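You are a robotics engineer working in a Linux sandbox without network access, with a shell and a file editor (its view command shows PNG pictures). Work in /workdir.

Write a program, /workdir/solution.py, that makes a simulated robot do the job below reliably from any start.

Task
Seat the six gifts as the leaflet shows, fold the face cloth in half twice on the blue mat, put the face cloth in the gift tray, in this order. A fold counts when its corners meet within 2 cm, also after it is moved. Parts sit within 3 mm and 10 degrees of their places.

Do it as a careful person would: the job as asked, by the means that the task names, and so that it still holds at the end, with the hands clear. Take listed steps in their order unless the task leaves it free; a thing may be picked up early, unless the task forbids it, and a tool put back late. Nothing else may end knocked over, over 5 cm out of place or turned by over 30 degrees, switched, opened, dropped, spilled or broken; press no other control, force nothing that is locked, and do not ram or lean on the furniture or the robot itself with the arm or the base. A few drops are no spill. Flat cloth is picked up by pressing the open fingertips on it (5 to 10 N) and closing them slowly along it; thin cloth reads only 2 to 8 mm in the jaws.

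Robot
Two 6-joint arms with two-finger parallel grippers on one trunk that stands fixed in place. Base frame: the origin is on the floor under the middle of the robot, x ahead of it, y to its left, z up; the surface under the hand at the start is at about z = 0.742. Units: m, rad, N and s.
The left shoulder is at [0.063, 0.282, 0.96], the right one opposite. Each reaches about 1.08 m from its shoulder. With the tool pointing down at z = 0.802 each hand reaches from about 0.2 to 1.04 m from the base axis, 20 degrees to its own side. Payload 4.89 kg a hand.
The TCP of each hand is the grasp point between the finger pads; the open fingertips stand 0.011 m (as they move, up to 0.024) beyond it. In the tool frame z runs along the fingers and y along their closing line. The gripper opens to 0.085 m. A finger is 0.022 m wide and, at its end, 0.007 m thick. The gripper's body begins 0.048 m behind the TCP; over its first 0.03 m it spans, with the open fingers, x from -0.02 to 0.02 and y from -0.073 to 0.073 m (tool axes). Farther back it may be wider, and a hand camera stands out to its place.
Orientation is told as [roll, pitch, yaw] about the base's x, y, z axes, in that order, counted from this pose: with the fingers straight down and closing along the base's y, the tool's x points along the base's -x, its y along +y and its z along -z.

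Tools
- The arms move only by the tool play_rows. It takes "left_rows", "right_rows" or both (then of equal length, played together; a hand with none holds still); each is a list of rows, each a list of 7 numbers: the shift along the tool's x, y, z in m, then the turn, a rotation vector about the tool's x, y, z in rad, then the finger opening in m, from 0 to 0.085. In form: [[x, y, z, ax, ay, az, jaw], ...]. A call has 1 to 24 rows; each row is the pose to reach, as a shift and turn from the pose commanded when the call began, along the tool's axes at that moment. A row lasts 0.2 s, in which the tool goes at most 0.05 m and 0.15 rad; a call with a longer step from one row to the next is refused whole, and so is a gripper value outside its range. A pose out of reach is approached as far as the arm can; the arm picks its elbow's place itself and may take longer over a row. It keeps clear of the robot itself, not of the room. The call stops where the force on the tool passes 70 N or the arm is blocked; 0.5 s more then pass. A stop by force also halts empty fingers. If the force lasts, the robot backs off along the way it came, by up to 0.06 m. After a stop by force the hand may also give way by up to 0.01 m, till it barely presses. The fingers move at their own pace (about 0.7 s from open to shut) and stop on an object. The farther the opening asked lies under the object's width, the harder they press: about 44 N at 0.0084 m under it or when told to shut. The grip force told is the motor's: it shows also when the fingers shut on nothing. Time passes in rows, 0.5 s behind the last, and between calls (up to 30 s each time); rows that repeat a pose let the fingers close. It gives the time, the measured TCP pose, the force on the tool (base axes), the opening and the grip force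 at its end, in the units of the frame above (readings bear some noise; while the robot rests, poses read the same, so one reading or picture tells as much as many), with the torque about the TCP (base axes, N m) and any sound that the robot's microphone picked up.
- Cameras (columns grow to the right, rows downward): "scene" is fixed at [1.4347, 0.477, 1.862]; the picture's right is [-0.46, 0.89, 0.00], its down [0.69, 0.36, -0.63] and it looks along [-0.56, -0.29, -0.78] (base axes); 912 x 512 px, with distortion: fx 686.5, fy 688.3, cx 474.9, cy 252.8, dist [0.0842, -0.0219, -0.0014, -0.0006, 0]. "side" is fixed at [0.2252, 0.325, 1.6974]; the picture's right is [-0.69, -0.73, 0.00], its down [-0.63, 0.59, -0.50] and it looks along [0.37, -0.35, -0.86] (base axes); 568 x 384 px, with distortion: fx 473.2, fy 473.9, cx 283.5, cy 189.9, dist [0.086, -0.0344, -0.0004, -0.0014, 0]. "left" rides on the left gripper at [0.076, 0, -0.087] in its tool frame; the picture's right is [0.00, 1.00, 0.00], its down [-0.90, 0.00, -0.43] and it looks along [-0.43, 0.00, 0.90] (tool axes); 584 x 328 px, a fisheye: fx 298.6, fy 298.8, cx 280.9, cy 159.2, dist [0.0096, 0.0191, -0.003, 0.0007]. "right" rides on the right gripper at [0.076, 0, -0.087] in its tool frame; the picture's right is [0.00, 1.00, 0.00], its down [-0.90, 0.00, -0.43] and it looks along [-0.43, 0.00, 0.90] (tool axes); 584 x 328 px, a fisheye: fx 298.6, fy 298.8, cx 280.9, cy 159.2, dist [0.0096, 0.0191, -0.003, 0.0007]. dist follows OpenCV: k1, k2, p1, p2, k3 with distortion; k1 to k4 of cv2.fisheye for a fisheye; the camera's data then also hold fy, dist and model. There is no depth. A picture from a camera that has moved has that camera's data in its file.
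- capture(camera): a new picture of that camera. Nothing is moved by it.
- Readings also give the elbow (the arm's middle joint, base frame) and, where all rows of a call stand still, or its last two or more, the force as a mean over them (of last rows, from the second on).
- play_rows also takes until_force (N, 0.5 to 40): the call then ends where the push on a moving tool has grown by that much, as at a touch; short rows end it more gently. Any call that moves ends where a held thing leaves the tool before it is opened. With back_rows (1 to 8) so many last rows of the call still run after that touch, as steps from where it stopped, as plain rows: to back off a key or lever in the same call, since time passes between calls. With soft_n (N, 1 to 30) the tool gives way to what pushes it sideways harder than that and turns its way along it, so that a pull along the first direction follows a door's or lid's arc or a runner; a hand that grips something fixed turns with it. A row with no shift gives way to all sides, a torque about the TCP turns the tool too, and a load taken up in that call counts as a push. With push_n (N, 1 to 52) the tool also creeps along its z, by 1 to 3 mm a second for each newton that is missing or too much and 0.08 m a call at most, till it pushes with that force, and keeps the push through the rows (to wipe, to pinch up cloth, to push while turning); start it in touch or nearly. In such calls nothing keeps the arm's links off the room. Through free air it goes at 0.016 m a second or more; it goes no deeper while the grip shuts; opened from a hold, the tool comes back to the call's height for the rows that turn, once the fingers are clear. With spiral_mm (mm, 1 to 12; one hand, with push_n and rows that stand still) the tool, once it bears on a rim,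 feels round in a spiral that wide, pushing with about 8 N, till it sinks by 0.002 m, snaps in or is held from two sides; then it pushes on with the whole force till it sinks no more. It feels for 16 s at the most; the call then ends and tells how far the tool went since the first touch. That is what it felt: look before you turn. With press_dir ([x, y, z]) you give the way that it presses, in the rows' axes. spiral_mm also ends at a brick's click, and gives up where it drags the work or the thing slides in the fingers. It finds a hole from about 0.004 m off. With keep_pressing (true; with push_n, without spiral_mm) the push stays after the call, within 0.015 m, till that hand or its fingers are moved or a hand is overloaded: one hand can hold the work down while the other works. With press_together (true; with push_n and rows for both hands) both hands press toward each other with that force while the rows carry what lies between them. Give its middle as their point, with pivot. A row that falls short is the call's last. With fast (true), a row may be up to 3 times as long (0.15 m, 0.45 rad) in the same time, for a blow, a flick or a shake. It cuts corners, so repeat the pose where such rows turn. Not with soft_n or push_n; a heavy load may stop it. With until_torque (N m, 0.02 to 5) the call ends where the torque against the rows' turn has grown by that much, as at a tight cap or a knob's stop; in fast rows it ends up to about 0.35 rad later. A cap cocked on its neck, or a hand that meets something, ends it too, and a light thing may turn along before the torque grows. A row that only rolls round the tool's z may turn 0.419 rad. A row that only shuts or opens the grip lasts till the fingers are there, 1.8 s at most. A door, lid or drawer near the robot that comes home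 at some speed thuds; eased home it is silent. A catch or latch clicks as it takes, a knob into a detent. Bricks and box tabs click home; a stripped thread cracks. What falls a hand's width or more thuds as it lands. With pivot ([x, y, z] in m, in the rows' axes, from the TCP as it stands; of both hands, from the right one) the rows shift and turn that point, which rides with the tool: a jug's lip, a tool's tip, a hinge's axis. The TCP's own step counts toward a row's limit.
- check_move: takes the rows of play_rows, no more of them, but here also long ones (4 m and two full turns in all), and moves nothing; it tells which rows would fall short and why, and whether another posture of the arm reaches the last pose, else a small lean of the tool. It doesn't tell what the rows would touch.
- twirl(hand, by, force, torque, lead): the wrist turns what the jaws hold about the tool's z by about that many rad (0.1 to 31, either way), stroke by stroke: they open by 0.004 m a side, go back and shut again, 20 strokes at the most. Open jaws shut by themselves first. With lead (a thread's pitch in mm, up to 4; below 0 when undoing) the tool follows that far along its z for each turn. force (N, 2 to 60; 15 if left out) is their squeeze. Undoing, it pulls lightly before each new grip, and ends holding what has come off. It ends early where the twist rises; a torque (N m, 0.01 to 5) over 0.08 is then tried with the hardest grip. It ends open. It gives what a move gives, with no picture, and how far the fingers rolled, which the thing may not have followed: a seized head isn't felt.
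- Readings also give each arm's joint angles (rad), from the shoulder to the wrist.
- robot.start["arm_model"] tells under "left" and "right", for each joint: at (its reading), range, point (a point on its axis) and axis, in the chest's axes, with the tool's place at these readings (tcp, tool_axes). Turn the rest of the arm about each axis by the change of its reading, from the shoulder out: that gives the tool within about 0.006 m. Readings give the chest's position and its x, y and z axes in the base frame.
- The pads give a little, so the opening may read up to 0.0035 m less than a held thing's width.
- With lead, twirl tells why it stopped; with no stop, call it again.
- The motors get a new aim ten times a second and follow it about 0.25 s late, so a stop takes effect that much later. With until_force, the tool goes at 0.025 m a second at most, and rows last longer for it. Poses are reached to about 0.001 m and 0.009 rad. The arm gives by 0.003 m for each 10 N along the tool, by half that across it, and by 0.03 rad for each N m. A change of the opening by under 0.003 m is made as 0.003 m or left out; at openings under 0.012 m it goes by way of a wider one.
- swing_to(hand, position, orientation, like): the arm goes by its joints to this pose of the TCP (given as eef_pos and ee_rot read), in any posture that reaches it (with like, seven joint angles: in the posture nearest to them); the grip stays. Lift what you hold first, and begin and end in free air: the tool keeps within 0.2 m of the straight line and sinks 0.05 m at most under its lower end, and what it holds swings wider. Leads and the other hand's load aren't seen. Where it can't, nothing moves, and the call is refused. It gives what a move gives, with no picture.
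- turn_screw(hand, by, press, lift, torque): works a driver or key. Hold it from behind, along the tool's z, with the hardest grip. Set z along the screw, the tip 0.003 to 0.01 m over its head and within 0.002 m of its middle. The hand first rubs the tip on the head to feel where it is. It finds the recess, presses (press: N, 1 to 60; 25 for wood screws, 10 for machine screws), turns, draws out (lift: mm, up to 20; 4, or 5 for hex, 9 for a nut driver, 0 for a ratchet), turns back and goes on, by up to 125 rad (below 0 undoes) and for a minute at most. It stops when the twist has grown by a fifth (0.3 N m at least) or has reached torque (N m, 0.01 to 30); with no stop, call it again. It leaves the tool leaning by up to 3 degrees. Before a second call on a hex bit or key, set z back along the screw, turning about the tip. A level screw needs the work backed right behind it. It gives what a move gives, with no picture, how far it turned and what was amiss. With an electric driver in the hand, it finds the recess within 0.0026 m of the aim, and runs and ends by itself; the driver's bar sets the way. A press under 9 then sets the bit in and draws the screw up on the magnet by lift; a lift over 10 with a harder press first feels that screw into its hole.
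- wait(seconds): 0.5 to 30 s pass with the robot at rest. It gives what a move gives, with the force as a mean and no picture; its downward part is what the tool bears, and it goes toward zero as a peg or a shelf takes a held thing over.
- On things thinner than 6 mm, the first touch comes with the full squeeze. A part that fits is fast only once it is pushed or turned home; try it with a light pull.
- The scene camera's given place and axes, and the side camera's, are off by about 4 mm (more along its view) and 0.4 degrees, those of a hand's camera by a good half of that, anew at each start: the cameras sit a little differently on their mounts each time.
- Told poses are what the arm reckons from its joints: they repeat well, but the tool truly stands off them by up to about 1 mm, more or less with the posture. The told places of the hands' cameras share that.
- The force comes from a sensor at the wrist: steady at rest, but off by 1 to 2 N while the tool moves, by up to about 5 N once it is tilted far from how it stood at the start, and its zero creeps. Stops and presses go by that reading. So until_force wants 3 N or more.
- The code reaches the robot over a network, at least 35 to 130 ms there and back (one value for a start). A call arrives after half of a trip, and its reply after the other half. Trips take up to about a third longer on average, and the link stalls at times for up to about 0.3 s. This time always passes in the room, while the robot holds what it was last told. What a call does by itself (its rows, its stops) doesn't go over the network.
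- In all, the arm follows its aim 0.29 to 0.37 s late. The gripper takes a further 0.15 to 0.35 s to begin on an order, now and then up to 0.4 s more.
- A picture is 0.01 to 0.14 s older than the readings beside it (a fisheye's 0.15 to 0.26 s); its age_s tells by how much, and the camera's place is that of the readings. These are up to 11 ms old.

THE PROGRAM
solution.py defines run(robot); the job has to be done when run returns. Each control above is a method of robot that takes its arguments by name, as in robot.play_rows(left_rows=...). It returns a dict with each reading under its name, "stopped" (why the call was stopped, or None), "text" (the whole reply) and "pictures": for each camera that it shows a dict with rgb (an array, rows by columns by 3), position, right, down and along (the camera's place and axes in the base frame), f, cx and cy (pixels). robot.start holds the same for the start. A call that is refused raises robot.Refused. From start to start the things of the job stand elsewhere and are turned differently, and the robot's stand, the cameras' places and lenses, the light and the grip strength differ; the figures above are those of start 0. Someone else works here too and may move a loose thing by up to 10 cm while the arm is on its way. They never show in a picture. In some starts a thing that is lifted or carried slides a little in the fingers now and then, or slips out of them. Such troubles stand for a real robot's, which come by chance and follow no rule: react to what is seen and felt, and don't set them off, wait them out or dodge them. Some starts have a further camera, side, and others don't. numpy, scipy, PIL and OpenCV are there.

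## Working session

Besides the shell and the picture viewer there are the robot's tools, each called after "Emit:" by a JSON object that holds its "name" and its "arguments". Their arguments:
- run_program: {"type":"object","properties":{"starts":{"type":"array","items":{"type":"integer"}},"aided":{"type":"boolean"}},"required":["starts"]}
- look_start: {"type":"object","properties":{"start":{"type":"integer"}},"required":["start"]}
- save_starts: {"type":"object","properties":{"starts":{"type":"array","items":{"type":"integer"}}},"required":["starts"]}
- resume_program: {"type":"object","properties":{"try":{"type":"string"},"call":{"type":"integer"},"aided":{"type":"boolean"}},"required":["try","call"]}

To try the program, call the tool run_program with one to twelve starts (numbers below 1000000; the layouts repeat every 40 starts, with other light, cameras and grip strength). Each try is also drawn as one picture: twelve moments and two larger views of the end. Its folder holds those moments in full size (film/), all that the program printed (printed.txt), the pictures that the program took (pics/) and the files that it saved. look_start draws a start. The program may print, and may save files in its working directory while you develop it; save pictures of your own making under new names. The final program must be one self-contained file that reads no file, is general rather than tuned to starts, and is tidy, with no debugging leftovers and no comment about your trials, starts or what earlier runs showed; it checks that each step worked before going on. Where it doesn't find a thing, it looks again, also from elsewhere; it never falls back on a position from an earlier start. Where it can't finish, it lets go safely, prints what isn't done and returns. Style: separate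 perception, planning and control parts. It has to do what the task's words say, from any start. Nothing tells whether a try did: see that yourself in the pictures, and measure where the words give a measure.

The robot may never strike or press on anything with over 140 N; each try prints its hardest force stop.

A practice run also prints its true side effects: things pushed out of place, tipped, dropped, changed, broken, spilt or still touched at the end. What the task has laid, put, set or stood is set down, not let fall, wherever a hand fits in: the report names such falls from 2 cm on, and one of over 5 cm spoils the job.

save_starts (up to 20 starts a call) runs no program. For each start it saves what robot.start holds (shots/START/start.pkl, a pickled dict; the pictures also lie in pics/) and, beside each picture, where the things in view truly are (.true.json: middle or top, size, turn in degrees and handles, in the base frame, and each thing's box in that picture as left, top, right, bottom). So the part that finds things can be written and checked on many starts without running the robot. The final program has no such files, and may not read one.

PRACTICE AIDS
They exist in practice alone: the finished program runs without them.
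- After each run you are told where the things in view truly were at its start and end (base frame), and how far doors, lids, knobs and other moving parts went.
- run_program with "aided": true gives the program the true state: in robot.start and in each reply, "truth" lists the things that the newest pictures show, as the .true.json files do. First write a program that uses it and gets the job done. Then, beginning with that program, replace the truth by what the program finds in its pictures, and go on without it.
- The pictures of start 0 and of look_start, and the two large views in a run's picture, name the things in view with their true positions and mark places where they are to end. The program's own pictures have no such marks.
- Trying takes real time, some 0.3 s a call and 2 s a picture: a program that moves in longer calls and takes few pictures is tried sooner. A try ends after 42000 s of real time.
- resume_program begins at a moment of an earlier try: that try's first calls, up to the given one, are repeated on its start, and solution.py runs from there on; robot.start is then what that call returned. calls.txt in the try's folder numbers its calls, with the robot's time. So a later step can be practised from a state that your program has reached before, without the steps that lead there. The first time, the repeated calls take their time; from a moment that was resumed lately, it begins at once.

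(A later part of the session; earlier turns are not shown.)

```bash
cd /workdir && cat src/25_see_cloth.py src/40_plan.py
```

```text
# A corner: where it is, the heading of its bisector, and from 0 to 1 how much it looks like one
# of the cloth's own lying flat on top.
Corner = namedtuple("Corner", "point inward likeness")
# The cloth's outline, the outline's convex corners, and the right angles that show on top.
Cloth = namedtuple("Cloth", "outline tips corners")


def cloth_outline(view, mat, z=TABLE + 0.004):
    """The cloth's outline, counterclockwise in steps of 1 mm, and whether all of it is in view."""
    chart = Chart(mat, MAT + 0.36, 0.0015)
    layer = chart.draw(view, ("pink", "seen"), z)
    pink = cv2.GaussianBlur(layer["pink"], (0, 0), 1.0) > 0.5
    labels, count = ndimage.label(pink)
    near = box_distance(mat, MAT, chart.points) < 0
    sizes = np.bincount(labels[near & pink], minlength=count + 1) * chart.cell ** 2
    if sizes.max() < 0.001:
        return None, False
    blob = np.uint8(labels == sizes.argmax())
    whole = layer["seen"][cv2.dilate(blob, np.ones((7, 7), np.uint8)) > 0].min() > 0.5
    contour = max(cv2.findContours(blob, cv2.RETR_EXTERNAL, cv2.CHAIN_APPROX_NONE)[0], key=len)
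    ring = ndimage.gaussian_filter1d(chart.place(contour[::-1, 0]), 1.2, axis=0, mode="wrap")
    ring = np.vstack([ring, ring[:1]])
    way = np.concatenate([[0], np.cumsum(norm(np.diff(ring, axis=0)))])
    return np.stack([np.interp(np.arange(0, way[-1], 0.001), way, c) for c in ring.T], 1), whole


def outline_tips(outline):
    """The outline's convex corners, each where the straight bits on its two sides meet."""
    back, ahead = (unit(np.roll(outline, k, 0) - outline) for k in (18, -18))
    angles = np.arctan2((leftward(ahead) * back).sum(1), (ahead * back).sum(1)) % (2 * np.pi)
    found = []
    for k in np.nonzero((angles == ndimage.minimum_filter1d(angles, 31, mode="wrap")) & (angles < 2.3))[0]:
        a, b = (outline[(k + side * np.arange(6, 34)) % len(outline)] for side in (-1, 1))
        ways = [unit(bit[14:].mean(0) - bit[:14].mean(0)) for bit in (a, b)]
        run = np.linalg.lstsq(np.stack([ways[0], -ways[1]], 1), b.mean(0) - a.mean(0), rcond=None)[0][0]
        point = a.mean(0) + run * ways[0]
        found.append(Corner(point if norm(outline - point).min() < 0.006 else outline[k],
                            heading(ways[0] + ways[1]), 0.0))
    return found


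def top_corners(view, outline, z):
    """Right angles between two straight hems, each of which is brighter than what lies under it."""
    low, high = outline.min(0), outline.max(0)
    chart = Chart((*(low + high) / 2, 0.0), high - low + 0.03, 0.0015)
    pixels = view.project(at_height(chart.points, z))
    shade = cv2.GaussianBlur(sample(view.shade(), pixels), (0, 0), 0.7)
    pink, cells = sample(view.mask("pink"), pixels), chart.cells(chart.points)
    rough = np.maximum(np.tanh(ndimage.gaussian_gradient_magnitude(shade, 1.1) / 0.024) ** 2, 1 - pink)
    ray, inside = box(0.006, 0.055, -0.0008, 0.0008), box(0.008, 0.035, 0.008, 0.035)
    angles, leaving, arriving, smooth = np.radians(np.arange(0, 360, 5)), [], [], []
    for angle in angles:
        inward = leftward(direction(angle))
        under, hem, deep = (sample(shade, cells + k * inward) for k in (-2, 2, 7))
        step = np.maximum(np.tanh((hem - under) / 0.05), 1 - sample(pink, cells - 2 * inward))
        ramp = (deep - hem) / np.clip(np.abs(hem - under) / 2, 0.03, 0.1)
        edge = np.float32(step * sample(pink, cells + 3 * inward) / (1 + ramp ** 2))
        leaving.append(chart.cover(edge, ray, angle) / area(ray))
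        arriving.append(chart.cover(edge, ray, angle + np.pi) / area(ray))
        smooth.append(1 - 0.7 * chart.cover(np.float32(rough), inside, angle) / area(inside))
    second = np.max([np.roll(arriving, 18 + k, 0) * (1 - 0.02 * k * k) for k in range(-3, 4)], 0)
    scores = np.sqrt(np.abs(np.array(leaving) * second)) * smooth
    best = scores.max(0)
    peaks = (best == ndimage.maximum_filter(best, 21)) & (best > 0.68)
    return [Corner(point, angle + np.pi / 4, np.interp(score, (0.6, 0.95), (0, 1))) for point, angle, score
            in zip(chart.points[peaks], angles[scores.argmax(0)[peaks]], best[peaks])]


def flat_square(cloth):
    """The four corners, counterclockwise, if the cloth lies spread out; else None."""
    quads = [np.array([tip.point for tip in four]) for four in itertools.combinations(cloth.tips, 4)]
    if not quads:
        return None
    quad = max(quads, key=area)
    sides, diagonals = norm(quad - np.roll(quad, 1, 0)), norm(quad[:2] - quad[2:])
    spread = (np.abs(sides - CLOTH).max() < 0.012 and np.ptp(diagonals) < 0.022
              and area(cloth.outline) > 0.93 * CLOTH ** 2)
    return quad if spread else None


def lies_as_before(view, outline, point):
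    """Whether, around a point, a close view shows cloth just where the outline has it."""
    chart = Chart((*point[:2], 0.0), (0.2, 0.2), 0.002)
    layer = chart.draw(view, ("pink", "seen"), TABLE + 0.004)
    inside = cv2.fillPoly(np.zeros(layer["pink"].shape, np.uint8), [np.int32(chart.cells(outline) + 0.5)], 1)
    depth = np.maximum(ndimage.distance_transform_edt(inside), ndimage.distance_transform_edt(1 - inside))
    wrong = (depth * chart.cell > 0.016) & (layer["seen"] > 0.5) & ((layer["pink"] > 0.5) != inside)
    return wrong.sum() * chart.cell ** 2 < 0.0015


# ======================================================================================
# Planning
# ======================================================================================

# A pose of a tool: the TCP's position, the tool's axes as columns, and the finger opening.
Pose = namedtuple("Pose", "position axes opening")

OPEN = 0.085
CAMERA_PLACE = np.array([0.076, 0.0, -0.087])
CAMERA_AXES = np.array([[0.0, 1.0, 0.0], [-0.9024, 0.0, -0.431], [-0.431, 0.0, 0.9024]])
SIDE = {"left": 1, "right": -1}
ARM_BASE = {hand: np.array([0.06, 0.42 * side, 0.96]) for hand, side in SIDE.items()}
UPPER_ARM, FOREARM, WRIST_OFFSET, WRIST_LINK, TOOL_LENGTH = 0.425, 0.392, 0.134, 0.1, 0.242
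ROLL_LIMIT = 2.98
UPPER_BALLS = 6

Posture = namedtuple("Posture", "slack roll centres radii")


def finger_reach(opening):
    """How far the fingertips stand beyond the TCP."""
    return np.sqrt(0.057 ** 2 - (opening / 2 - 0.0063) ** 2) - 0.033


def tool_axes(yaw, pitch=0.0, roll=0.0):
    """Unturned, the fingers point down, close along y and have the camera on their -x side."""
    return Rotation.from_euler("xyz", [roll, pitch, yaw]).as_matrix() * [-1, 1, -1]


def leaned(axes, toward, angle):
    """The same tool with its wrist tipped toward a level direction."""
    return Rotation.from_rotvec([-toward[1] * angle, toward[0] * angle, 0]).as_matrix() @ axes


def tips_at(point, axes, opening):
    """The pose that has the middle between the fingertips at a point."""
    return Pose(np.asarray(point) - finger_reach(opening) * axes[:, 2], axes, opening)


def tips(pose):
    return pose.position + finger_reach(pose.opening) * pose.axes[:, 2]


def shifted(pose, shift):
    return pose._replace(position=pose.position + shift)


def camera_on(target, distance, yaw, pitch, raised):
    """The pose that shows a target in the hand's picture, raised by an angle over its middle."""
    axes, ray = tool_axes(yaw, pitch), np.cos(raised) * CAMERA_AXES[2] - np.sin(raised) * CAMERA_AXES[1]
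    return Pose(target - axes @ (CAMERA_PLACE + distance * ray), axes, OPEN)


def rest_pose(hand):
    return Pose(np.array([0.42, 0.42 * SIDE[hand], 1.2]), tool_axes(0.0), OPEN)


def cross(a, b):
    return np.array([a[1] * b[2] - a[2] * b[1], a[2] * b[0] - a[0] * b[2], a[0] * b[1] - a[1] * b[0]])


def wrist_frame(hand, position, along):
    """The wrist's centre, the normal of the arm's plane and the last link before the tool."""
    centre = position - TOOL_LENGTH * along
    out = centre - ARM_BASE[hand]
    swing = heading(out) + SIDE[hand] * np.arcsin(min(1.0, WRIST_OFFSET / norm(out[:2])))
    normal = np.array([-np.sin(swing), np.cos(swing), 0.0])
    return centre, normal, unit(cross(along, normal))


def wrist_span(hand, pose):
    centre, normal, link = wrist_frame(hand, pose.position, pose.axes[:, 2])
    return norm(centre - WRIST_LINK * link + SIDE[hand] * WRIST_OFFSET * normal - ARM_BASE[hand])


def posture(hand, pose):
    """The arm's spare reach, its wrist roll, and balls that cover it from fingers to shoulder."""
    x, z = pose.axes[:, 0], pose.axes[:, 2]
    centre, normal, link = wrist_frame(hand, pose.position, z)
    bend = centre - WRIST_LINK * link
    wrist = bend + SIDE[hand] * WRIST_OFFSET * normal
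    span, way = norm(wrist - ARM_BASE[hand]), unit(wrist - ARM_BASE[hand])
    ahead = np.clip((UPPER_ARM ** 2 - FOREARM ** 2 + span ** 2) / (2 * span), 0, UPPER_ARM)
    elbow = ARM_BASE[hand] + ahead * way + np.sqrt(UPPER_ARM ** 2 - ahead ** 2) * cross(way, normal)
    finger, knuckle = pose.opening / 2 + 0.005, 0.04 + pose.opening / 8
    gripper = np.array([[0, finger, 0.005], [0, -finger, 0.005], [0, knuckle, -0.065],
                        [0, -knuckle, -0.065], [0.085, 0, -0.105], [0, 0, -0.11], [0, 0, -0.175]])
    centres = np.vstack([pose.position + gripper @ pose.axes.T, centre, bend, (bend + wrist) / 2,
                         np.linspace(wrist, elbow, 8),
                         np.linspace(elbow, ARM_BASE[hand], UPPER_BALLS) - SIDE[hand] * WRIST_OFFSET * normal])
    radii = np.array([0.013, 0.013, 0.026, 0.026, 0.035, 0.045, 0.045, 0.058, 0.058, 0.045, 0.058]
                     + [0.045] * 6 + [0.07, 0.075] + [0.06] * (UPPER_BALLS - 1))
    roll = np.arctan2(cross(link, x) @ z, -link @ x)
    return Posture(min(UPPER_ARM + FOREARM - span, span - 0.17), roll, centres, radii)


def sweep(hand, start, goal, share):
    """A pose on the straight way between two, with the wrist rolling within its range."""
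    rolls = [posture(hand, pose).roll for pose in (start, goal)]
    poses = []
    for t in share:
        position = start.position + t * (goal.position - start.position)
        z = unit((1 - t) * start.axes[:, 2] + t * goal.axes[:, 2])
        link, roll = wrist_frame(hand, position, z)[2], rolls[0] + t * (rolls[1] - rolls[0])
        x = np.sin(roll) * cross(z, link) - np.cos(roll) * link
        poses.append(Pose(position, np.stack([x, cross(z, x), z], 1), goal.opening))
    return poses


def turn_between(a, b):
    return np.arccos(np.clip((np.trace(a.axes.T @ b.axes) - 1) / 2, -1, 1))


def arm_gap(a, b):
    return (norm(a.centres[:, None] - b.centres) - a.radii[:, None] - b.radii).min()


class Bench:
    """What is known of the things on the table."""

    def __init__(self):
        self.mat = self.tray = None
        self.leaflet_sides = (1, -1)
        self.loose = {}
        self.seated = set()
        self.cloth = np.zeros((0, 2))

    def pocket(self, gift):
        return Spot(np.array([*to_world(self.tray, gift.pocket), self.tray[2]]), POCKET_FLOOR)

    def things(self, points, but=None):
        """For each thing on the mat: how far the points are from it, and the height of its top."""
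        found = [(box_distance(self.tray, TRAY, points), TRAY_RIM)]
        for gift, spot in {**self.loose, **{g: self.pocket(g) for g in self.seated}}.items():
            if gift is not but:
                found.append((box_distance(spot.pose, (gift.width, gift.length), points)
                              if gift.period else norm(points - spot.pose[:2]) - gift.width / 2,
                              spot.foot + gift.height))
        if len(self.cloth):
            found.append((norm(points[:, None] - self.cloth).min(1) + 0.005, TABLE + 0.06))
        return found

    def room(self, arm):
        """How far an arm stays from the leaflet's side of the mat and, fingers aside, the table."""
        gaps = [(arm.centres[2:, 2] - arm.radii[2:]).min() - TABLE + 0.02]
        slope = unit([LEAFLET_DEPTH, LEAFLET_HEIGHT])
        for side in self.leaflet_sides:
            out = side * to_local(self.mat, arm.centres)[:, 1] - MAT[1] / 2
            from_top = np.stack([out - LEAFLET_DEPTH, arm.centres[:, 2] - TABLE - LEAFLET_HEIGHT], 1)
            distance = np.where(from_top[:, 0] > 0, from_top[:, 1], np.where(
                from_top @ slope > 0, norm(from_top), from_top @ leftward(slope)))
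            gaps.append((distance - arm.radii)[:-UPPER_BALLS].min())
        return min(gaps)

    def tray_room(self, arm):
        """How far an arm stays from the tray with the gifts in it."""
        insert = np.array([*to_world(self.tray, box(*INSERT).mean(0)), self.tray[2]])
        return min((np.hypot(np.maximum(box_distance(pose, size, arm.centres), 0),
                             np.maximum(arm.centres[:, 2] - top, 0)) - arm.radii).min()
                   for pose, size, top in ((self.tray, TRAY, TRAY_RIM),
                                           (insert, np.ptp(box(*INSERT), axis=0), TABLE + 0.062)))

    def margin(self, hand, pose, other=None):
        """The least of spare reach, spare wrist roll and spare room; a pose is good above zero."""
        arm = posture(hand, pose)
        spare = [arm.slack - 0.008, 0.1 * (ROLL_LIMIT - abs(arm.roll)), self.room(arm) - 0.015]
        return min(spare + ([arm_gap(arm, other) - 0.02] if other else []))

    def route(self, hand, start, goal, other):
        """Poses that lead through free air to the goal: straight, or else by a detour."""
        def least(way):
            return min(self.margin(hand, pose, other) for a, b in zip([start] + way, way)
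                       for pose in sweep(hand, a, b, np.linspace(0.1, 1, 10)))

        def drawn_in(pose, z, pull, aside):
            shift = pull * unit((ARM_BASE[hand] - pose.position)[:2]) + (0, aside * SIDE[hand])
            position = at_height(pose.position[:2] + shift, max(z, pose.position[2]))
            return Pose(position, pose.axes, goal.opening)

        needed = min(0.0, self.margin(hand, start, other), self.margin(hand, goal, other)) - 0.002
        ways = [[goal]]
        for aside, z, pull in itertools.product((0.0, 0.2), (0.95, 1.08, 1.15), (0.0, 0.08, 0.16)):
            first, last = (drawn_in(pose, z, pull, aside) for pose in (start, goal))
            ways += [[first, goal], [last, goal], [first, last, goal]]
        return next((way for way in ways if least(way) > needed), None)


def best_choice(choices, rate):
    rated = [(rate(choice), k) for k, choice in enumerate(choices)]
    return choices[max(rated)[1]] if rated and np.isfinite(max(rated)[0]) else None


def plan_look(bench, hands, target, distance, yaws, raised, now):
    """A hand and its pose to look at a point from as straight above as its reach allows."""
    def rate(choice):
        hand, pose, pitch = choice
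        if bench.margin(hand, pose) < 0.005:
            return -np.inf
        travel = norm(pose.position - now[hand].position) + 0.05 * turn_between(pose, now[hand])
        return pitch - 0.5 * travel

    choices = [(hand, camera_on(target, distance, yaw, pitch, raised), pitch) for hand in hands
               for yaw in yaws for pitch in (0.15, 0.0, -0.15, -0.3, -0.5)]
    choice = best_choice(choices, rate)
    return choice and choice[:2]


Transfer = namedtuple("Transfer", "hand yaw pitch turn spread")
HOVER = 0.085


def gift_grasp(gift, spot, yaw, pitch):
    """The tool's pose on a gift; yaw is counted from the gift's own."""
    depth = min(gift.height - 0.013, 0.018) - 0.008 * abs(np.sin(pitch))
    width = gift.width if abs(np.sin(yaw)) > 0.7 else gift.length
    return tips_at(at_height(spot.pose, spot.foot + gift.height - depth),
                   tool_axes(spot.pose[2] + yaw, pitch), width)


def finger_room(bench, gift, grasp):
    """How much room the fingers have beside a gift that they hold."""
    spots = [(x, side * (grasp.opening / 2 + 0.009), 0) for x in (-0.012, 0, 0.012) for side in (1, -1)]
    points = (tips(grasp) + np.array(spots) @ grasp.axes.T)[:, :2]
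    things = bench.things(points, but=gift)
    things[0] = (np.abs(things[0][0]), TRAY_RIM - 0.004)
    return min([0.02] + [gaps.min() for gaps, top in things if top > tips(grasp)[2]])


def plan_transfer(bench, gift, spot, goal, now, favoured):
    """How to take a gift from its spot to the goal with one hand, or None if no hand can."""
    quarters = np.pi / 2 * np.arange(4)
    turns = np.arange(0, 2 * np.pi, gift.period or np.pi / 6)
    yaws = quarters if gift.period else turns
    choices = []
    for pitches in ((0.0,), (-0.2, 0.2), (-0.4, 0.4), (-0.6,)):
        for hand, pitch in itertools.product(HANDS, pitches):
            def rate(place, yaw):
                grasp = gift_grasp(gift, place, yaw, pitch)
                margin = min(bench.margin(hand, shifted(grasp, UP * z)) for z in (0, HOVER))
                return grasp, margin, finger_room(bench, gift, grasp)

            ends = [(yaw, *rate(goal, yaw)) for yaw in quarters]
            for yaw in yaws:
                grasp, margin, room = rate(spot, yaw)
                for end_yaw, end, end_margin, end_room in ends:
                    turn = end_yaw - yaw
                    if min(margin, end_margin) < 0 or np.abs(wrap(turns - turn)).min() > 0.01:
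                        continue
                    if end_room < 0.002 or room < -0.002 or grasp.opening > OPEN - 0.008:
                        continue
                    score = (20 * min(margin, end_margin, 0.02) + 100 * min(room, 0.012)
                             + 60 * min(end_room, 0.008) - 30 * grasp.opening + (hand in favoured)
                             - 0.1 * (turn_between(now[hand], grasp) + turn_between(grasp, end)))
                    spread = np.clip(2 * room - 0.004, 0.008, 0.02)
                    choices.append((score, Transfer(hand, yaw, pitch, turn, spread)))
        if choices:
            return max(choices)[1]
    return None


def plan_staging(bench, gift, spot, now, favoured):
    """A free spot on the mat to which a gift can be taken, and from there to its pocket."""
    points = Chart(bench.mat, MAT - 0.1, 0.04).points.reshape(-1, 2)
    free = np.min([gaps for gaps, _ in bench.things(points, but=gift)], 0) > gift.length / 2 + 0.03
    stretch = np.max([norm(points - ARM_BASE[hand][:2]) for hand in HANDS], 0)
    for point in points[free][np.argsort(stretch[free])][:24:3]:
        for turn in (0.0, 0.8, -0.8, 1.6, -1.6):
            stage = Spot(np.array([*point, spot.pose[2] + turn]), TABLE)
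            if (plan_transfer(bench, gift, spot, stage, now, favoured)
                    and plan_transfer(bench, gift, stage, bench.pocket(gift), now, favoured)):
                return stage
    return None


def carry_way(bench, gift, hand, start, end, hang):
    """A way to above the end pose that keeps the gift's foot, hang below the TCP, just clear."""
    way = sweep(hand, start, end, np.linspace(0, 1, 2 + int(norm(end.position - start.position) / 0.03)))
    points = np.array([tips(pose)[:2] for pose in way])
    tops = np.max([np.where(gaps < gift.length / 2 + 0.045, top, TABLE)
                   for gaps, top in bench.things(points, but=gift)], 0)
    heights = np.maximum.accumulate(np.maximum(tops + 0.014 + hang, start.position[2]))
    return [Pose(at_height(pose.position, z), pose.axes, start.opening) for pose, z in zip(way, heights)]
```

```bash
cd /workdir && cat src/45_plan_cloth.py src/65_control_cloth.py src/90_run.py
```

```text
# A knot of a stroke on the cloth: the fingertips' place, the heading along which they close, their
# opening, the wrist's tilt toward that heading, and whether the tool may lean to gain reach.
Knot = namedtuple("Knot", "point heading opening tilt loose", defaults=(0.0, 0.0, True))
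# How a hand does a stroke: on which side its camera is, and its pitch about the closing line.
STYLES = [(side, pitch) for pitch in (0.0, 0.15, -0.15, 0.3, -0.3, 0.45, -0.45) for side in (1, -1)]

PINCH = 0.05
PINCH_SLIDE = 0.4 * PINCH
# A pinch at a corner stands this far from the hem that it folds up, and from the hem beside it.
PINCH_DEPTH, PINCH_INSET = 0.006 + PINCH / 2, 0.014
CLOTH_HOVER = TABLE + 0.085
# The first fold puts the upper layer this far toward the end that stays down in the second, to
# make up for the shorter way of the inner layers round the second crease.
LAYER_LEAD = 0.009


def knot_pose(hand, knot, style):
    side, pitch = style
    axes = leaned(tool_axes(knot.heading + side * np.pi / 2, pitch), direction(knot.heading), knot.tilt)
    home = unit((ARM_BASE[hand] - knot.point)[:2])
    for lean in np.arange(0, 0.81 if knot.loose else 0.01, 0.04):
        tool = leaned(axes, home, lean)
        rise = 0.011 * abs(tool[2, 0]) + knot.opening / 2 * (abs(tool[2, 1]) - abs(axes[2, 1]))
        pose = tips_at(knot.point + UP * rise, tool, knot.opening)
        if wrist_span(hand, pose) < UPPER_ARM + FOREARM - 0.012:
            break
    return pose


def stroke_options(bench, hand, knots):
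    """Each style in which a hand can do a stroke, the most upright first, with the arm's postures."""
    for style in STYLES:
        arms = []
        for knot in knots:
            pose = knot_pose(hand, knot, style)
            arm = posture(hand, pose)
            if bench.margin(hand, pose) < 0 or bench.tray_room(arm) < 0:
                break
            if arms and abs(arm.roll - arms[-1].roll) > np.pi:
                break
            arms.append(arm)
        else:
            yield style, arms


def plan_styles(bench, strokes):
    """A style for each hand so that they can do their strokes together, or None."""
    options = [stroke_options(bench, hand, knots) for hand, knots in strokes.items()]
    if len(options) == 1:
        return next(({hand: style for hand in strokes} for style, _ in options[0]), None)
    first = list(options[0])
    pairs = itertools.product(first, options[1] if first else ())
    for (a, one), (b, other) in sorted(pairs, key=lambda p: abs(p[0][0][1]) + abs(p[1][0][1])):
        if min(map(arm_gap, one, other)) > 0.02:
            return dict(zip(strokes, (a, b)))
    return None


def slant(styles):
    return np.inf if styles is None else sum(abs(pitch) for _, pitch in styles.values())


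def pinch_knots(point, inward):
    """Above a point, open on the cloth there, and shut."""
    return [Knot(at_height(point, CLOTH_HOVER), inward, PINCH, 0.0, False),
            Knot(at_height(point, TABLE + 0.007), inward, PINCH, 0.0, False),
            Knot(at_height(point + PINCH_SLIDE * direction(inward), TABLE + 0.004), inward, 0.0, 0.0, False)]


def scoop_knots(edge, inward, thickness, floor=TABLE, count=14):
    """The inner finger rests on the layers while the outer one, on the mat, pushes them up to it."""
    knots, way = [], direction(inward)
    for opening in np.linspace(0.046 + 0.6 * thickness, 0.004 + thickness, count + 1):
        tilt = np.arcsin(thickness / (opening + 0.007))
        inset = 0.034 + 0.55 * thickness - opening / 2 * np.cos(tilt)
        z = floor + thickness - 0.0015 - opening / 2 * np.sin(tilt)
        knots.append(Knot(at_height(edge + inset * way, z), inward, opening, -tilt, False))
    return [knots[0]._replace(point=at_height(knots[0].point, CLOTH_HOVER))] + knots


def brush_knots(last):
    """The fingers open and brush the pinched hem, which lies folded back, out flat."""
    way = at_height(direction(last.heading))
    return [last._replace(point=last.point + run * way, opening=0.035) for run in (0.012, 0.08)]


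def arc_knots(start, end, height, tilt, count=16):
    """From a knot over an arc to a point, where the hem is brushed out."""
    knots = []
    for t in np.linspace(0, 1, count + 1)[1:]:
        point = start.point + (end - start.point) * (t / 2 + (1 - np.cos(np.pi * t)) / 4)
        knots.append(Knot(point + UP * height * np.sin(np.pi * t), start.heading, 0.0,
                          start.tilt + (tilt - start.tilt) * t))
    return knots + brush_knots(knots[-1])


def first_fold_strokes(square, hands, toward, count=16):
    """Corners 0 and 3 of the square go onto 1 and 2; toward is 1 to lead to 3's side, else -1."""
    strokes, across = {}, unit(square[2] - square[1])
    for hand, held, met, side in zip(hands, square[[0, 3]], square[[1, 2]], (1, -1)):
        way, inset = unit(met - held), PINCH_INSET * side * across
        pinch = pinch_knots(held + inset + PINCH_DEPTH * way, heading(way))
        end = at_height(met + inset - 0.064 * way + toward * LAYER_LEAD * across, TABLE + 0.016)
        strokes[hand] = pinch + arc_knots(pinch[-1], end, 0.065, 0.0, count)
    return strokes


def second_fold_stroke(moving, staying, to_crease, count=14):
    """The double corner at one end of the strip goes onto the one at its other end."""
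    way, inset = unit(staying - moving), 0.045 * to_crease
    scoop = scoop_knots(moving + inset, heading(way), 0.008, count=count)
    end = at_height(staying + inset - 0.035 * way, TABLE + 0.03)
    return scoop + arc_knots(scoop[-1], end, 0.065, 0.0, count)


def best_hand(bench, knots):
    """The hand that does a stroke most nearly upright: its stroke and style, or None."""
    hands = sorted(HANDS, key=lambda hand: norm(ARM_BASE[hand] - knots[0].point))
    styles = min((plan_styles(bench, {hand: knots}) for hand in hands), key=slant)
    return styles and ({hand: knots for hand in styles}, styles)


Folding = namedtuple("Folding", "slant square hands toward")


def plan_folding(bench, square):
    """How to do both folds and then get at the corners, with side 3-0 of the square going first."""
    if box_distance(bench.mat, MAT, np.vstack([square[1:3], (square[:2].mean(0), square[2:].mean(0))])).max() > -0.01:
        return None
    plans, to_crease = [], unit(square[0] - square[1])
    for toward, (moving, staying) in ((1, square[[1, 2]]), (-1, square[[2, 1]])):
        first, hands = min((slant(plan_styles(bench, first_fold_strokes(square, hands, toward, 2))), hands)
                           for hands in (HANDS, HANDS[::-1]))
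        if not np.isfinite(first):
            continue
        later = [best_hand(bench, knots) for knots in (
            second_fold_stroke(moving, staying, to_crease, 2),
            scoop_knots(staying + 0.04 * to_crease, heading(moving - staying), 0.015, count=1))]
        if all(later):
            plans.append(Folding(first + 2 * sum(slant(styles) for _, styles in later), square, hands, toward))
    return min(plans, key=lambda plan: plan.slant, default=None)


def folding_places(bench):
    """Squares on the free part of the mat, those best within both arms' reach first."""
    rated = []
    for centre in Chart(bench.mat, MAT - CLOTH, 0.02).points.reshape(-1, 2):
        for angle in bench.mat[2] + np.radians(np.arange(0, 360, 15)):
            square = to_world(np.array([*centre, angle]), centred_box((CLOTH, CLOTH)))
            if box_distance(bench.mat, MAT, square).max() > -0.035:
                continue
            if box_distance(bench.tray, TRAY, np.linspace(square, np.roll(square, 1, 0), 6)).min() < 0.045:
                continue
            far = np.array([norm(square - ARM_BASE[hand][:2]) for hand in HANDS]) - (0, 0.06, 0.06, 0)
            stretch = min(max(far[0, :2].max(), far[1, 2:].max()), max(far[1, :2].max(), far[0, 2:].max()))
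            rated.append((max(stretch, 0.8) + 0.1 * stretch - 0.05 * np.cos(angle)
                          + 0.2 * abs(to_local(bench.mat, centre)[1]), square))
    return [square for _, square in sorted(rated, key=lambda r: r[0])]


def plan_workplace(bench):
    """The square on which the cloth is best spread out for folding."""
    plans = []
    for square in folding_places(bench):
        plans += filter(None, [plan_folding(bench, square)])
        if plans and (plans[-1].slant == 0 or len(plans) == 10):
            break
    if not plans:
        raise Unfinished("there is no room within reach to fold the face cloth")
    return min(plans, key=lambda plan: plan.slant).square


def corner_pinch(outline, corner, inward):
    """The point nearest to a corner at which both open fingers stand on the cloth, or None."""
    ring = np.float32(outline[::3])
    spots = turned([(x, y) for x in (-PINCH / 2, PINCH / 2) for y in (-0.006, 0.006)], inward)
    points = Chart((*corner.point, inward), (0.11, 0.11), 0.003).points.reshape(-1, 2)
    for point in points[np.argsort(norm(points - corner.point))]:
        if all(cv2.pointPolygonTest(ring, tuple(point + spot), True) > 0.004 for spot in spots):
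            return point
    return None


def lay_knots(pinch, end, way, hang):
    """Lift the cloth clear, then draw it down onto the mat, going that way, to the end."""
    def knot(run, height):
        return Knot(at_height(end - run * way, TABLE + height), heading(way))

    raised = pinch[-1]._replace(point=pinch[-1].point + UP * 0.5 * hang, loose=True)
    top = knot(hang + 0.04, hang + 0.05)
    between = [Knot(raised.point + t * (top.point - raised.point) + UP * 0.2 * t * (1 - t),
                    raised.heading + t * wrap(top.heading - raised.heading)) for t in (1 / 3, 2 / 3)]
    down = [knot(0.7 * hang + 0.035, 0.7 * hang), knot(0.05, 0.03), knot(0.0, 0.011)]
    return pinch + [raised, *between, top] + down + brush_knots(down[-1])


def drag_lines(bench, centre, length):
    """Ends and ways for laying the cloth by one point, so that its tail lies free and in reach."""
    def room(point):
        return min(-box_distance(bench.mat, MAT, point), box_distance(bench.tray, TRAY, point) + 0.02)

    lines = []
    for way, back in itertools.product(direction(bench.mat[2] + np.arange(12) * np.pi / 6), (0.08, 0.14)):
        tail = centre - back * way
        end = tail + length * way
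        stretch = max(norm(tail + 0.05 * way - ARM_BASE[hand][:2]) for hand in HANDS)
        if room(tail) > 0.06 and room(end + 0.05 * way) > 0.03:
            lines.append((min(room(tail), 0.12) - max(stretch, 0.8), end, way))
    return lines


def plan_drag(bench, pinches, centre):
    """Strokes and styles for one hand to lay the cloth out by the first pinch that it can do."""
    lines = drag_lines(bench, centre, 0.29)
    for point, inward in pinches:
        pinch = pinch_knots(point, inward)
        if not best_hand(bench, pinch):
            continue
        for _, end, way in sorted(lines, key=lambda line: -line[0] - 0.02 * line[2] @ direction(inward)):
            plan = best_hand(bench, lay_knots(pinch, end, way, 0.29))
            if plan:
                return plan
    return None


def hem_pinch(corner, side):
    """The point and heading of a pinch that folds up the hem on one side of a corner."""
    hem, inward = corner.inward + side * np.pi / 4, corner.inward - side * np.pi / 4
    return corner.point + PINCH_INSET * direction(hem) + PINCH_DEPTH * direction(inward), inward


def plan_spread(bench, pinches, square):
    """Strokes and styles for both hands to lay the cloth on the square by the ends of a hem."""
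    plans = []
    for k, hands, order in itertools.product(range(4), (HANDS, HANDS[::-1]), (1, -1)):
        ends, way = square[[k, k - 1]][::order], unit(square[k] - square[k - 3])
        twist = max(abs(wrap(inward - heading(way))) for _, inward in pinches)
        strokes = {hand: lay_knots(pinch_knots(*pinch), end + PINCH_INSET * unit(partner - end) - 0.06 * way,
                                   way, 0.2)
                   for hand, pinch, end, partner in zip(hands, pinches, ends, ends[::-1])}
        sides = [np.sign(leftward(b[0] - a[0]) @ direction(a[1])) for a, b in (pinches, pinches[::-1])]
        if (sides[0] - sides[1]) * (leftward(ends[1] - ends[0]) @ way) >= 0 and twist < 2.9:
            styles = plan_styles(bench, strokes)
            plans += [(slant(styles) + 0.1 * twist, strokes, styles)] if styles else []
    return min(plans, key=lambda plan: plan[0])[1:] if plans else None


def hem_between(a, b):
    """How likely two corners are the ends of one hem, from 0 to 1, and the pinches for that hem."""
    runs, guesses = np.linspace(0.04, CLOTH - 0.035, 30)[:, None], []
    for sides in itertools.product((1, -1), repeat=2):
        one, other = (c.point + runs * direction(c.inward + side * np.pi / 4) for c, side in zip((a, b), sides))
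        guesses.append((norm(one - other[::-1]).min(), sides))
    gap, sides = min(guesses)
    fits = 0.12 < norm(a.point - b.point) < CLOTH + 0.02
    return (fits * np.sqrt(a.likeness * b.likeness) * np.interp(gap, (0.01, 0.08), (1, 0.6)),
            [hem_pinch(corner, side) for corner, side in zip((a, b), sides)])


def single_pinches(cloth, chance):
    """Pinches for one hand: at the cloth's own corners, at what sticks out, or where it is nearest."""
    outline, middle = cloth.outline, cloth.outline.mean(0)
    if area(outline) > 0.33 * CLOTH ** 2:
        for corner in sorted(cloth.corners, key=lambda c: chance() - c.likeness):
            yield from (hem_pinch(corner, side) for side in (1, -1) if corner.likeness > 0.5)
    nearest = outline[norm(outline).argmin()]
    ends = sorted(cloth.tips, key=lambda tip: chance() + norm(tip.point) - 4 * norm(tip.point - middle))
    for tip, turn in itertools.product(ends + [Corner(nearest, heading(middle - nearest), 0.0)],
                                       (0.0, 0.8, -0.8, 1.6)):
        point = corner_pinch(outline, tip, tip.inward + turn)
        if point is not None:
            yield point, tip.inward + turn


def plan_unfolding(bench, cloth, square, chance):
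    """The next move toward a flat cloth; chance varies the choice so that no failure repeats."""
    corners = cloth.corners if area(cloth.outline) > 0.33 * CLOTH ** 2 else []
    hems = sorted((hem_between(*pair) for pair in itertools.combinations(corners, 2)), key=lambda h: -h[0])
    plans = [(score + chance(), plan_spread(bench, pinches, square)) for score, pinches in hems[:4] if score > 0.45]
    plans = [(score - 0.3 * slant(plan[1]), plan) for score, plan in plans if plan]
    if plans:
        return max(plans, key=lambda p: p[0])[1]
    return plan_drag(bench, single_pinches(cloth, chance), square.mean(0))


class ClothFolder:
    """Spreads the face cloth, folds it twice and lays it in the tray."""

    def __init__(self, arms, eyes, bench):
        self.arms, self.eyes, self.bench = arms, eyes, bench
        self.random = np.random.default_rng(0)

    def trace(self, strokes, styles, part, **options):
        return self.arms.follow({hand: [knot_pose(hand, knot, styles[hand]) for knot in knots[part]]
                                 for hand, knots in strokes.items()}, **options)

    def get_ready(self, strokes, styles, outline):
        """Bring the hands to their first knots, and see that the cloth still lies as it did."""
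        goals = {hand: knot_pose(hand, knots[0], styles[hand]) for hand, knots in strokes.items()}
        for hand in goals if len(goals) == 1 else ():
            self.arms.clear_way(hand, [knot_pose(hand, knot, styles[hand]) for knot in strokes[hand]])
        for hand in (*goals, *goals):
            if not self.arms.is_at(hand, goals[hand]):
                self.arms.travel(hand, goals[hand])
        if not all(self.arms.is_at(*goal) for goal in goals.items()):
            raise Setback("the arms are in each other's way")
        hand = next(iter(goals))
        if not lies_as_before(self.eyes.view(hand), outline, strokes[hand][0].point):
            raise Setback("the face cloth has moved")

    def pinch(self, strokes, styles):
        """Press the open fingertips on the cloth and close them along it."""
        near = {hand: [knots[1]._replace(point=knots[1].point + UP * 0.02)] for hand, knots in strokes.items()}
        self.trace(near, styles, slice(None), step=0.02)
        self.trace(strokes, styles, slice(1, 2), step=0.004, until_force=6)
        paths = {}
        for hand, knots in strokes.items():
            now, slide = self.arms.pose(hand), at_height(knots[2].point - knots[1].point)
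            paths[hand] = [Pose(now.position + t * slide, now.axes, PINCH * (1 - t))
                           for t in np.clip(np.arange(-3, 8) / 6, 0, 1)]
        self.arms.play(paths, push_n=7)
        self.expect_cloth(strokes)

    def expect_cloth(self, hands, least=0.002):
        if min(self.arms.width(hand) for hand in hands) < least:
            raise Setback("the fingers did not get the face cloth")

    def spread(self):
        """Lay the cloth out until it is flat where it can be folded; gives its outline and the plan."""
        workplace = plan_workplace(self.bench)
        for count in range(6):
            try:
                cloth = self.eyes.find_cloth()
                outline, quad = cloth.outline, flat_square(cloth)
                plans = [plan_folding(self.bench, np.roll(quad, k, 0)) for k in range(4) if quad is not None]
                if any(plans):
                    return outline, min(filter(None, plans), key=lambda plan: plan.slant)
                plan = plan_unfolding(self.bench, cloth, workplace, lambda: self.random.normal(0, 0.03 * count))
                if plan is None:
                    raise Setback("no hand reaches the face cloth")
                self.get_ready(*plan, outline)
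                self.pinch(*plan)
                self.lay_over(*plan, 3)
                self.bench.cloth = workplace
            except Setback:
                self.arms.let_go()
        raise Unfinished("the face cloth could not be spread out")

    def fold_once(self, outline, plan):
        strokes = first_fold_strokes(plan.square, plan.hands, plan.toward)
        styles = plan_styles(self.bench, first_fold_strokes(plan.square, plan.hands, plan.toward, 2))
        self.get_ready(strokes, styles, outline)
        self.pinch(strokes, styles)
        self.lay_over(strokes, styles, 3)

    def lay_over(self, strokes, styles, first):
        self.trace(strokes, styles, slice(first, first + 4), step=0.03)
        self.trace(strokes, styles, slice(first + 4, -2), step=0.03)
        self.trace(strokes, styles, slice(-2, -1), step=0.003)
        self.trace(strokes, styles, slice(-1, None), step=0.01)
        for hand in strokes:
            self.arms.rise(hand, CLOTH_HOVER)


def run(robot):
    bench = Bench()
    arms = Arms(robot, bench)
    eyes = Eyes(robot, arms, bench)
    try:
        views = persist(arms, eyes.survey, 2, "the bench could not be surveyed")
        chart = Chart(bench.mat, MAT, 0.01)
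        pink = ndimage.binary_opening(chart.draw(views[0], ["pink"], TABLE + 0.015)["pink"] > 0.5, iterations=2)
        bench.cloth = chart.points[pink]
        for gift in GIFTS:
            eyes.find_gift(gift, views)
        GiftPacker(arms, eyes, bench).seat_all()
        folder = ClothFolder(arms, eyes, bench)
        folder.fold_once(*folder.spread())
        eyes.find_cloth()
    except (Unfinished, Setback) as trouble:
        arms.let_go()
        print("Not done:", trouble)
```

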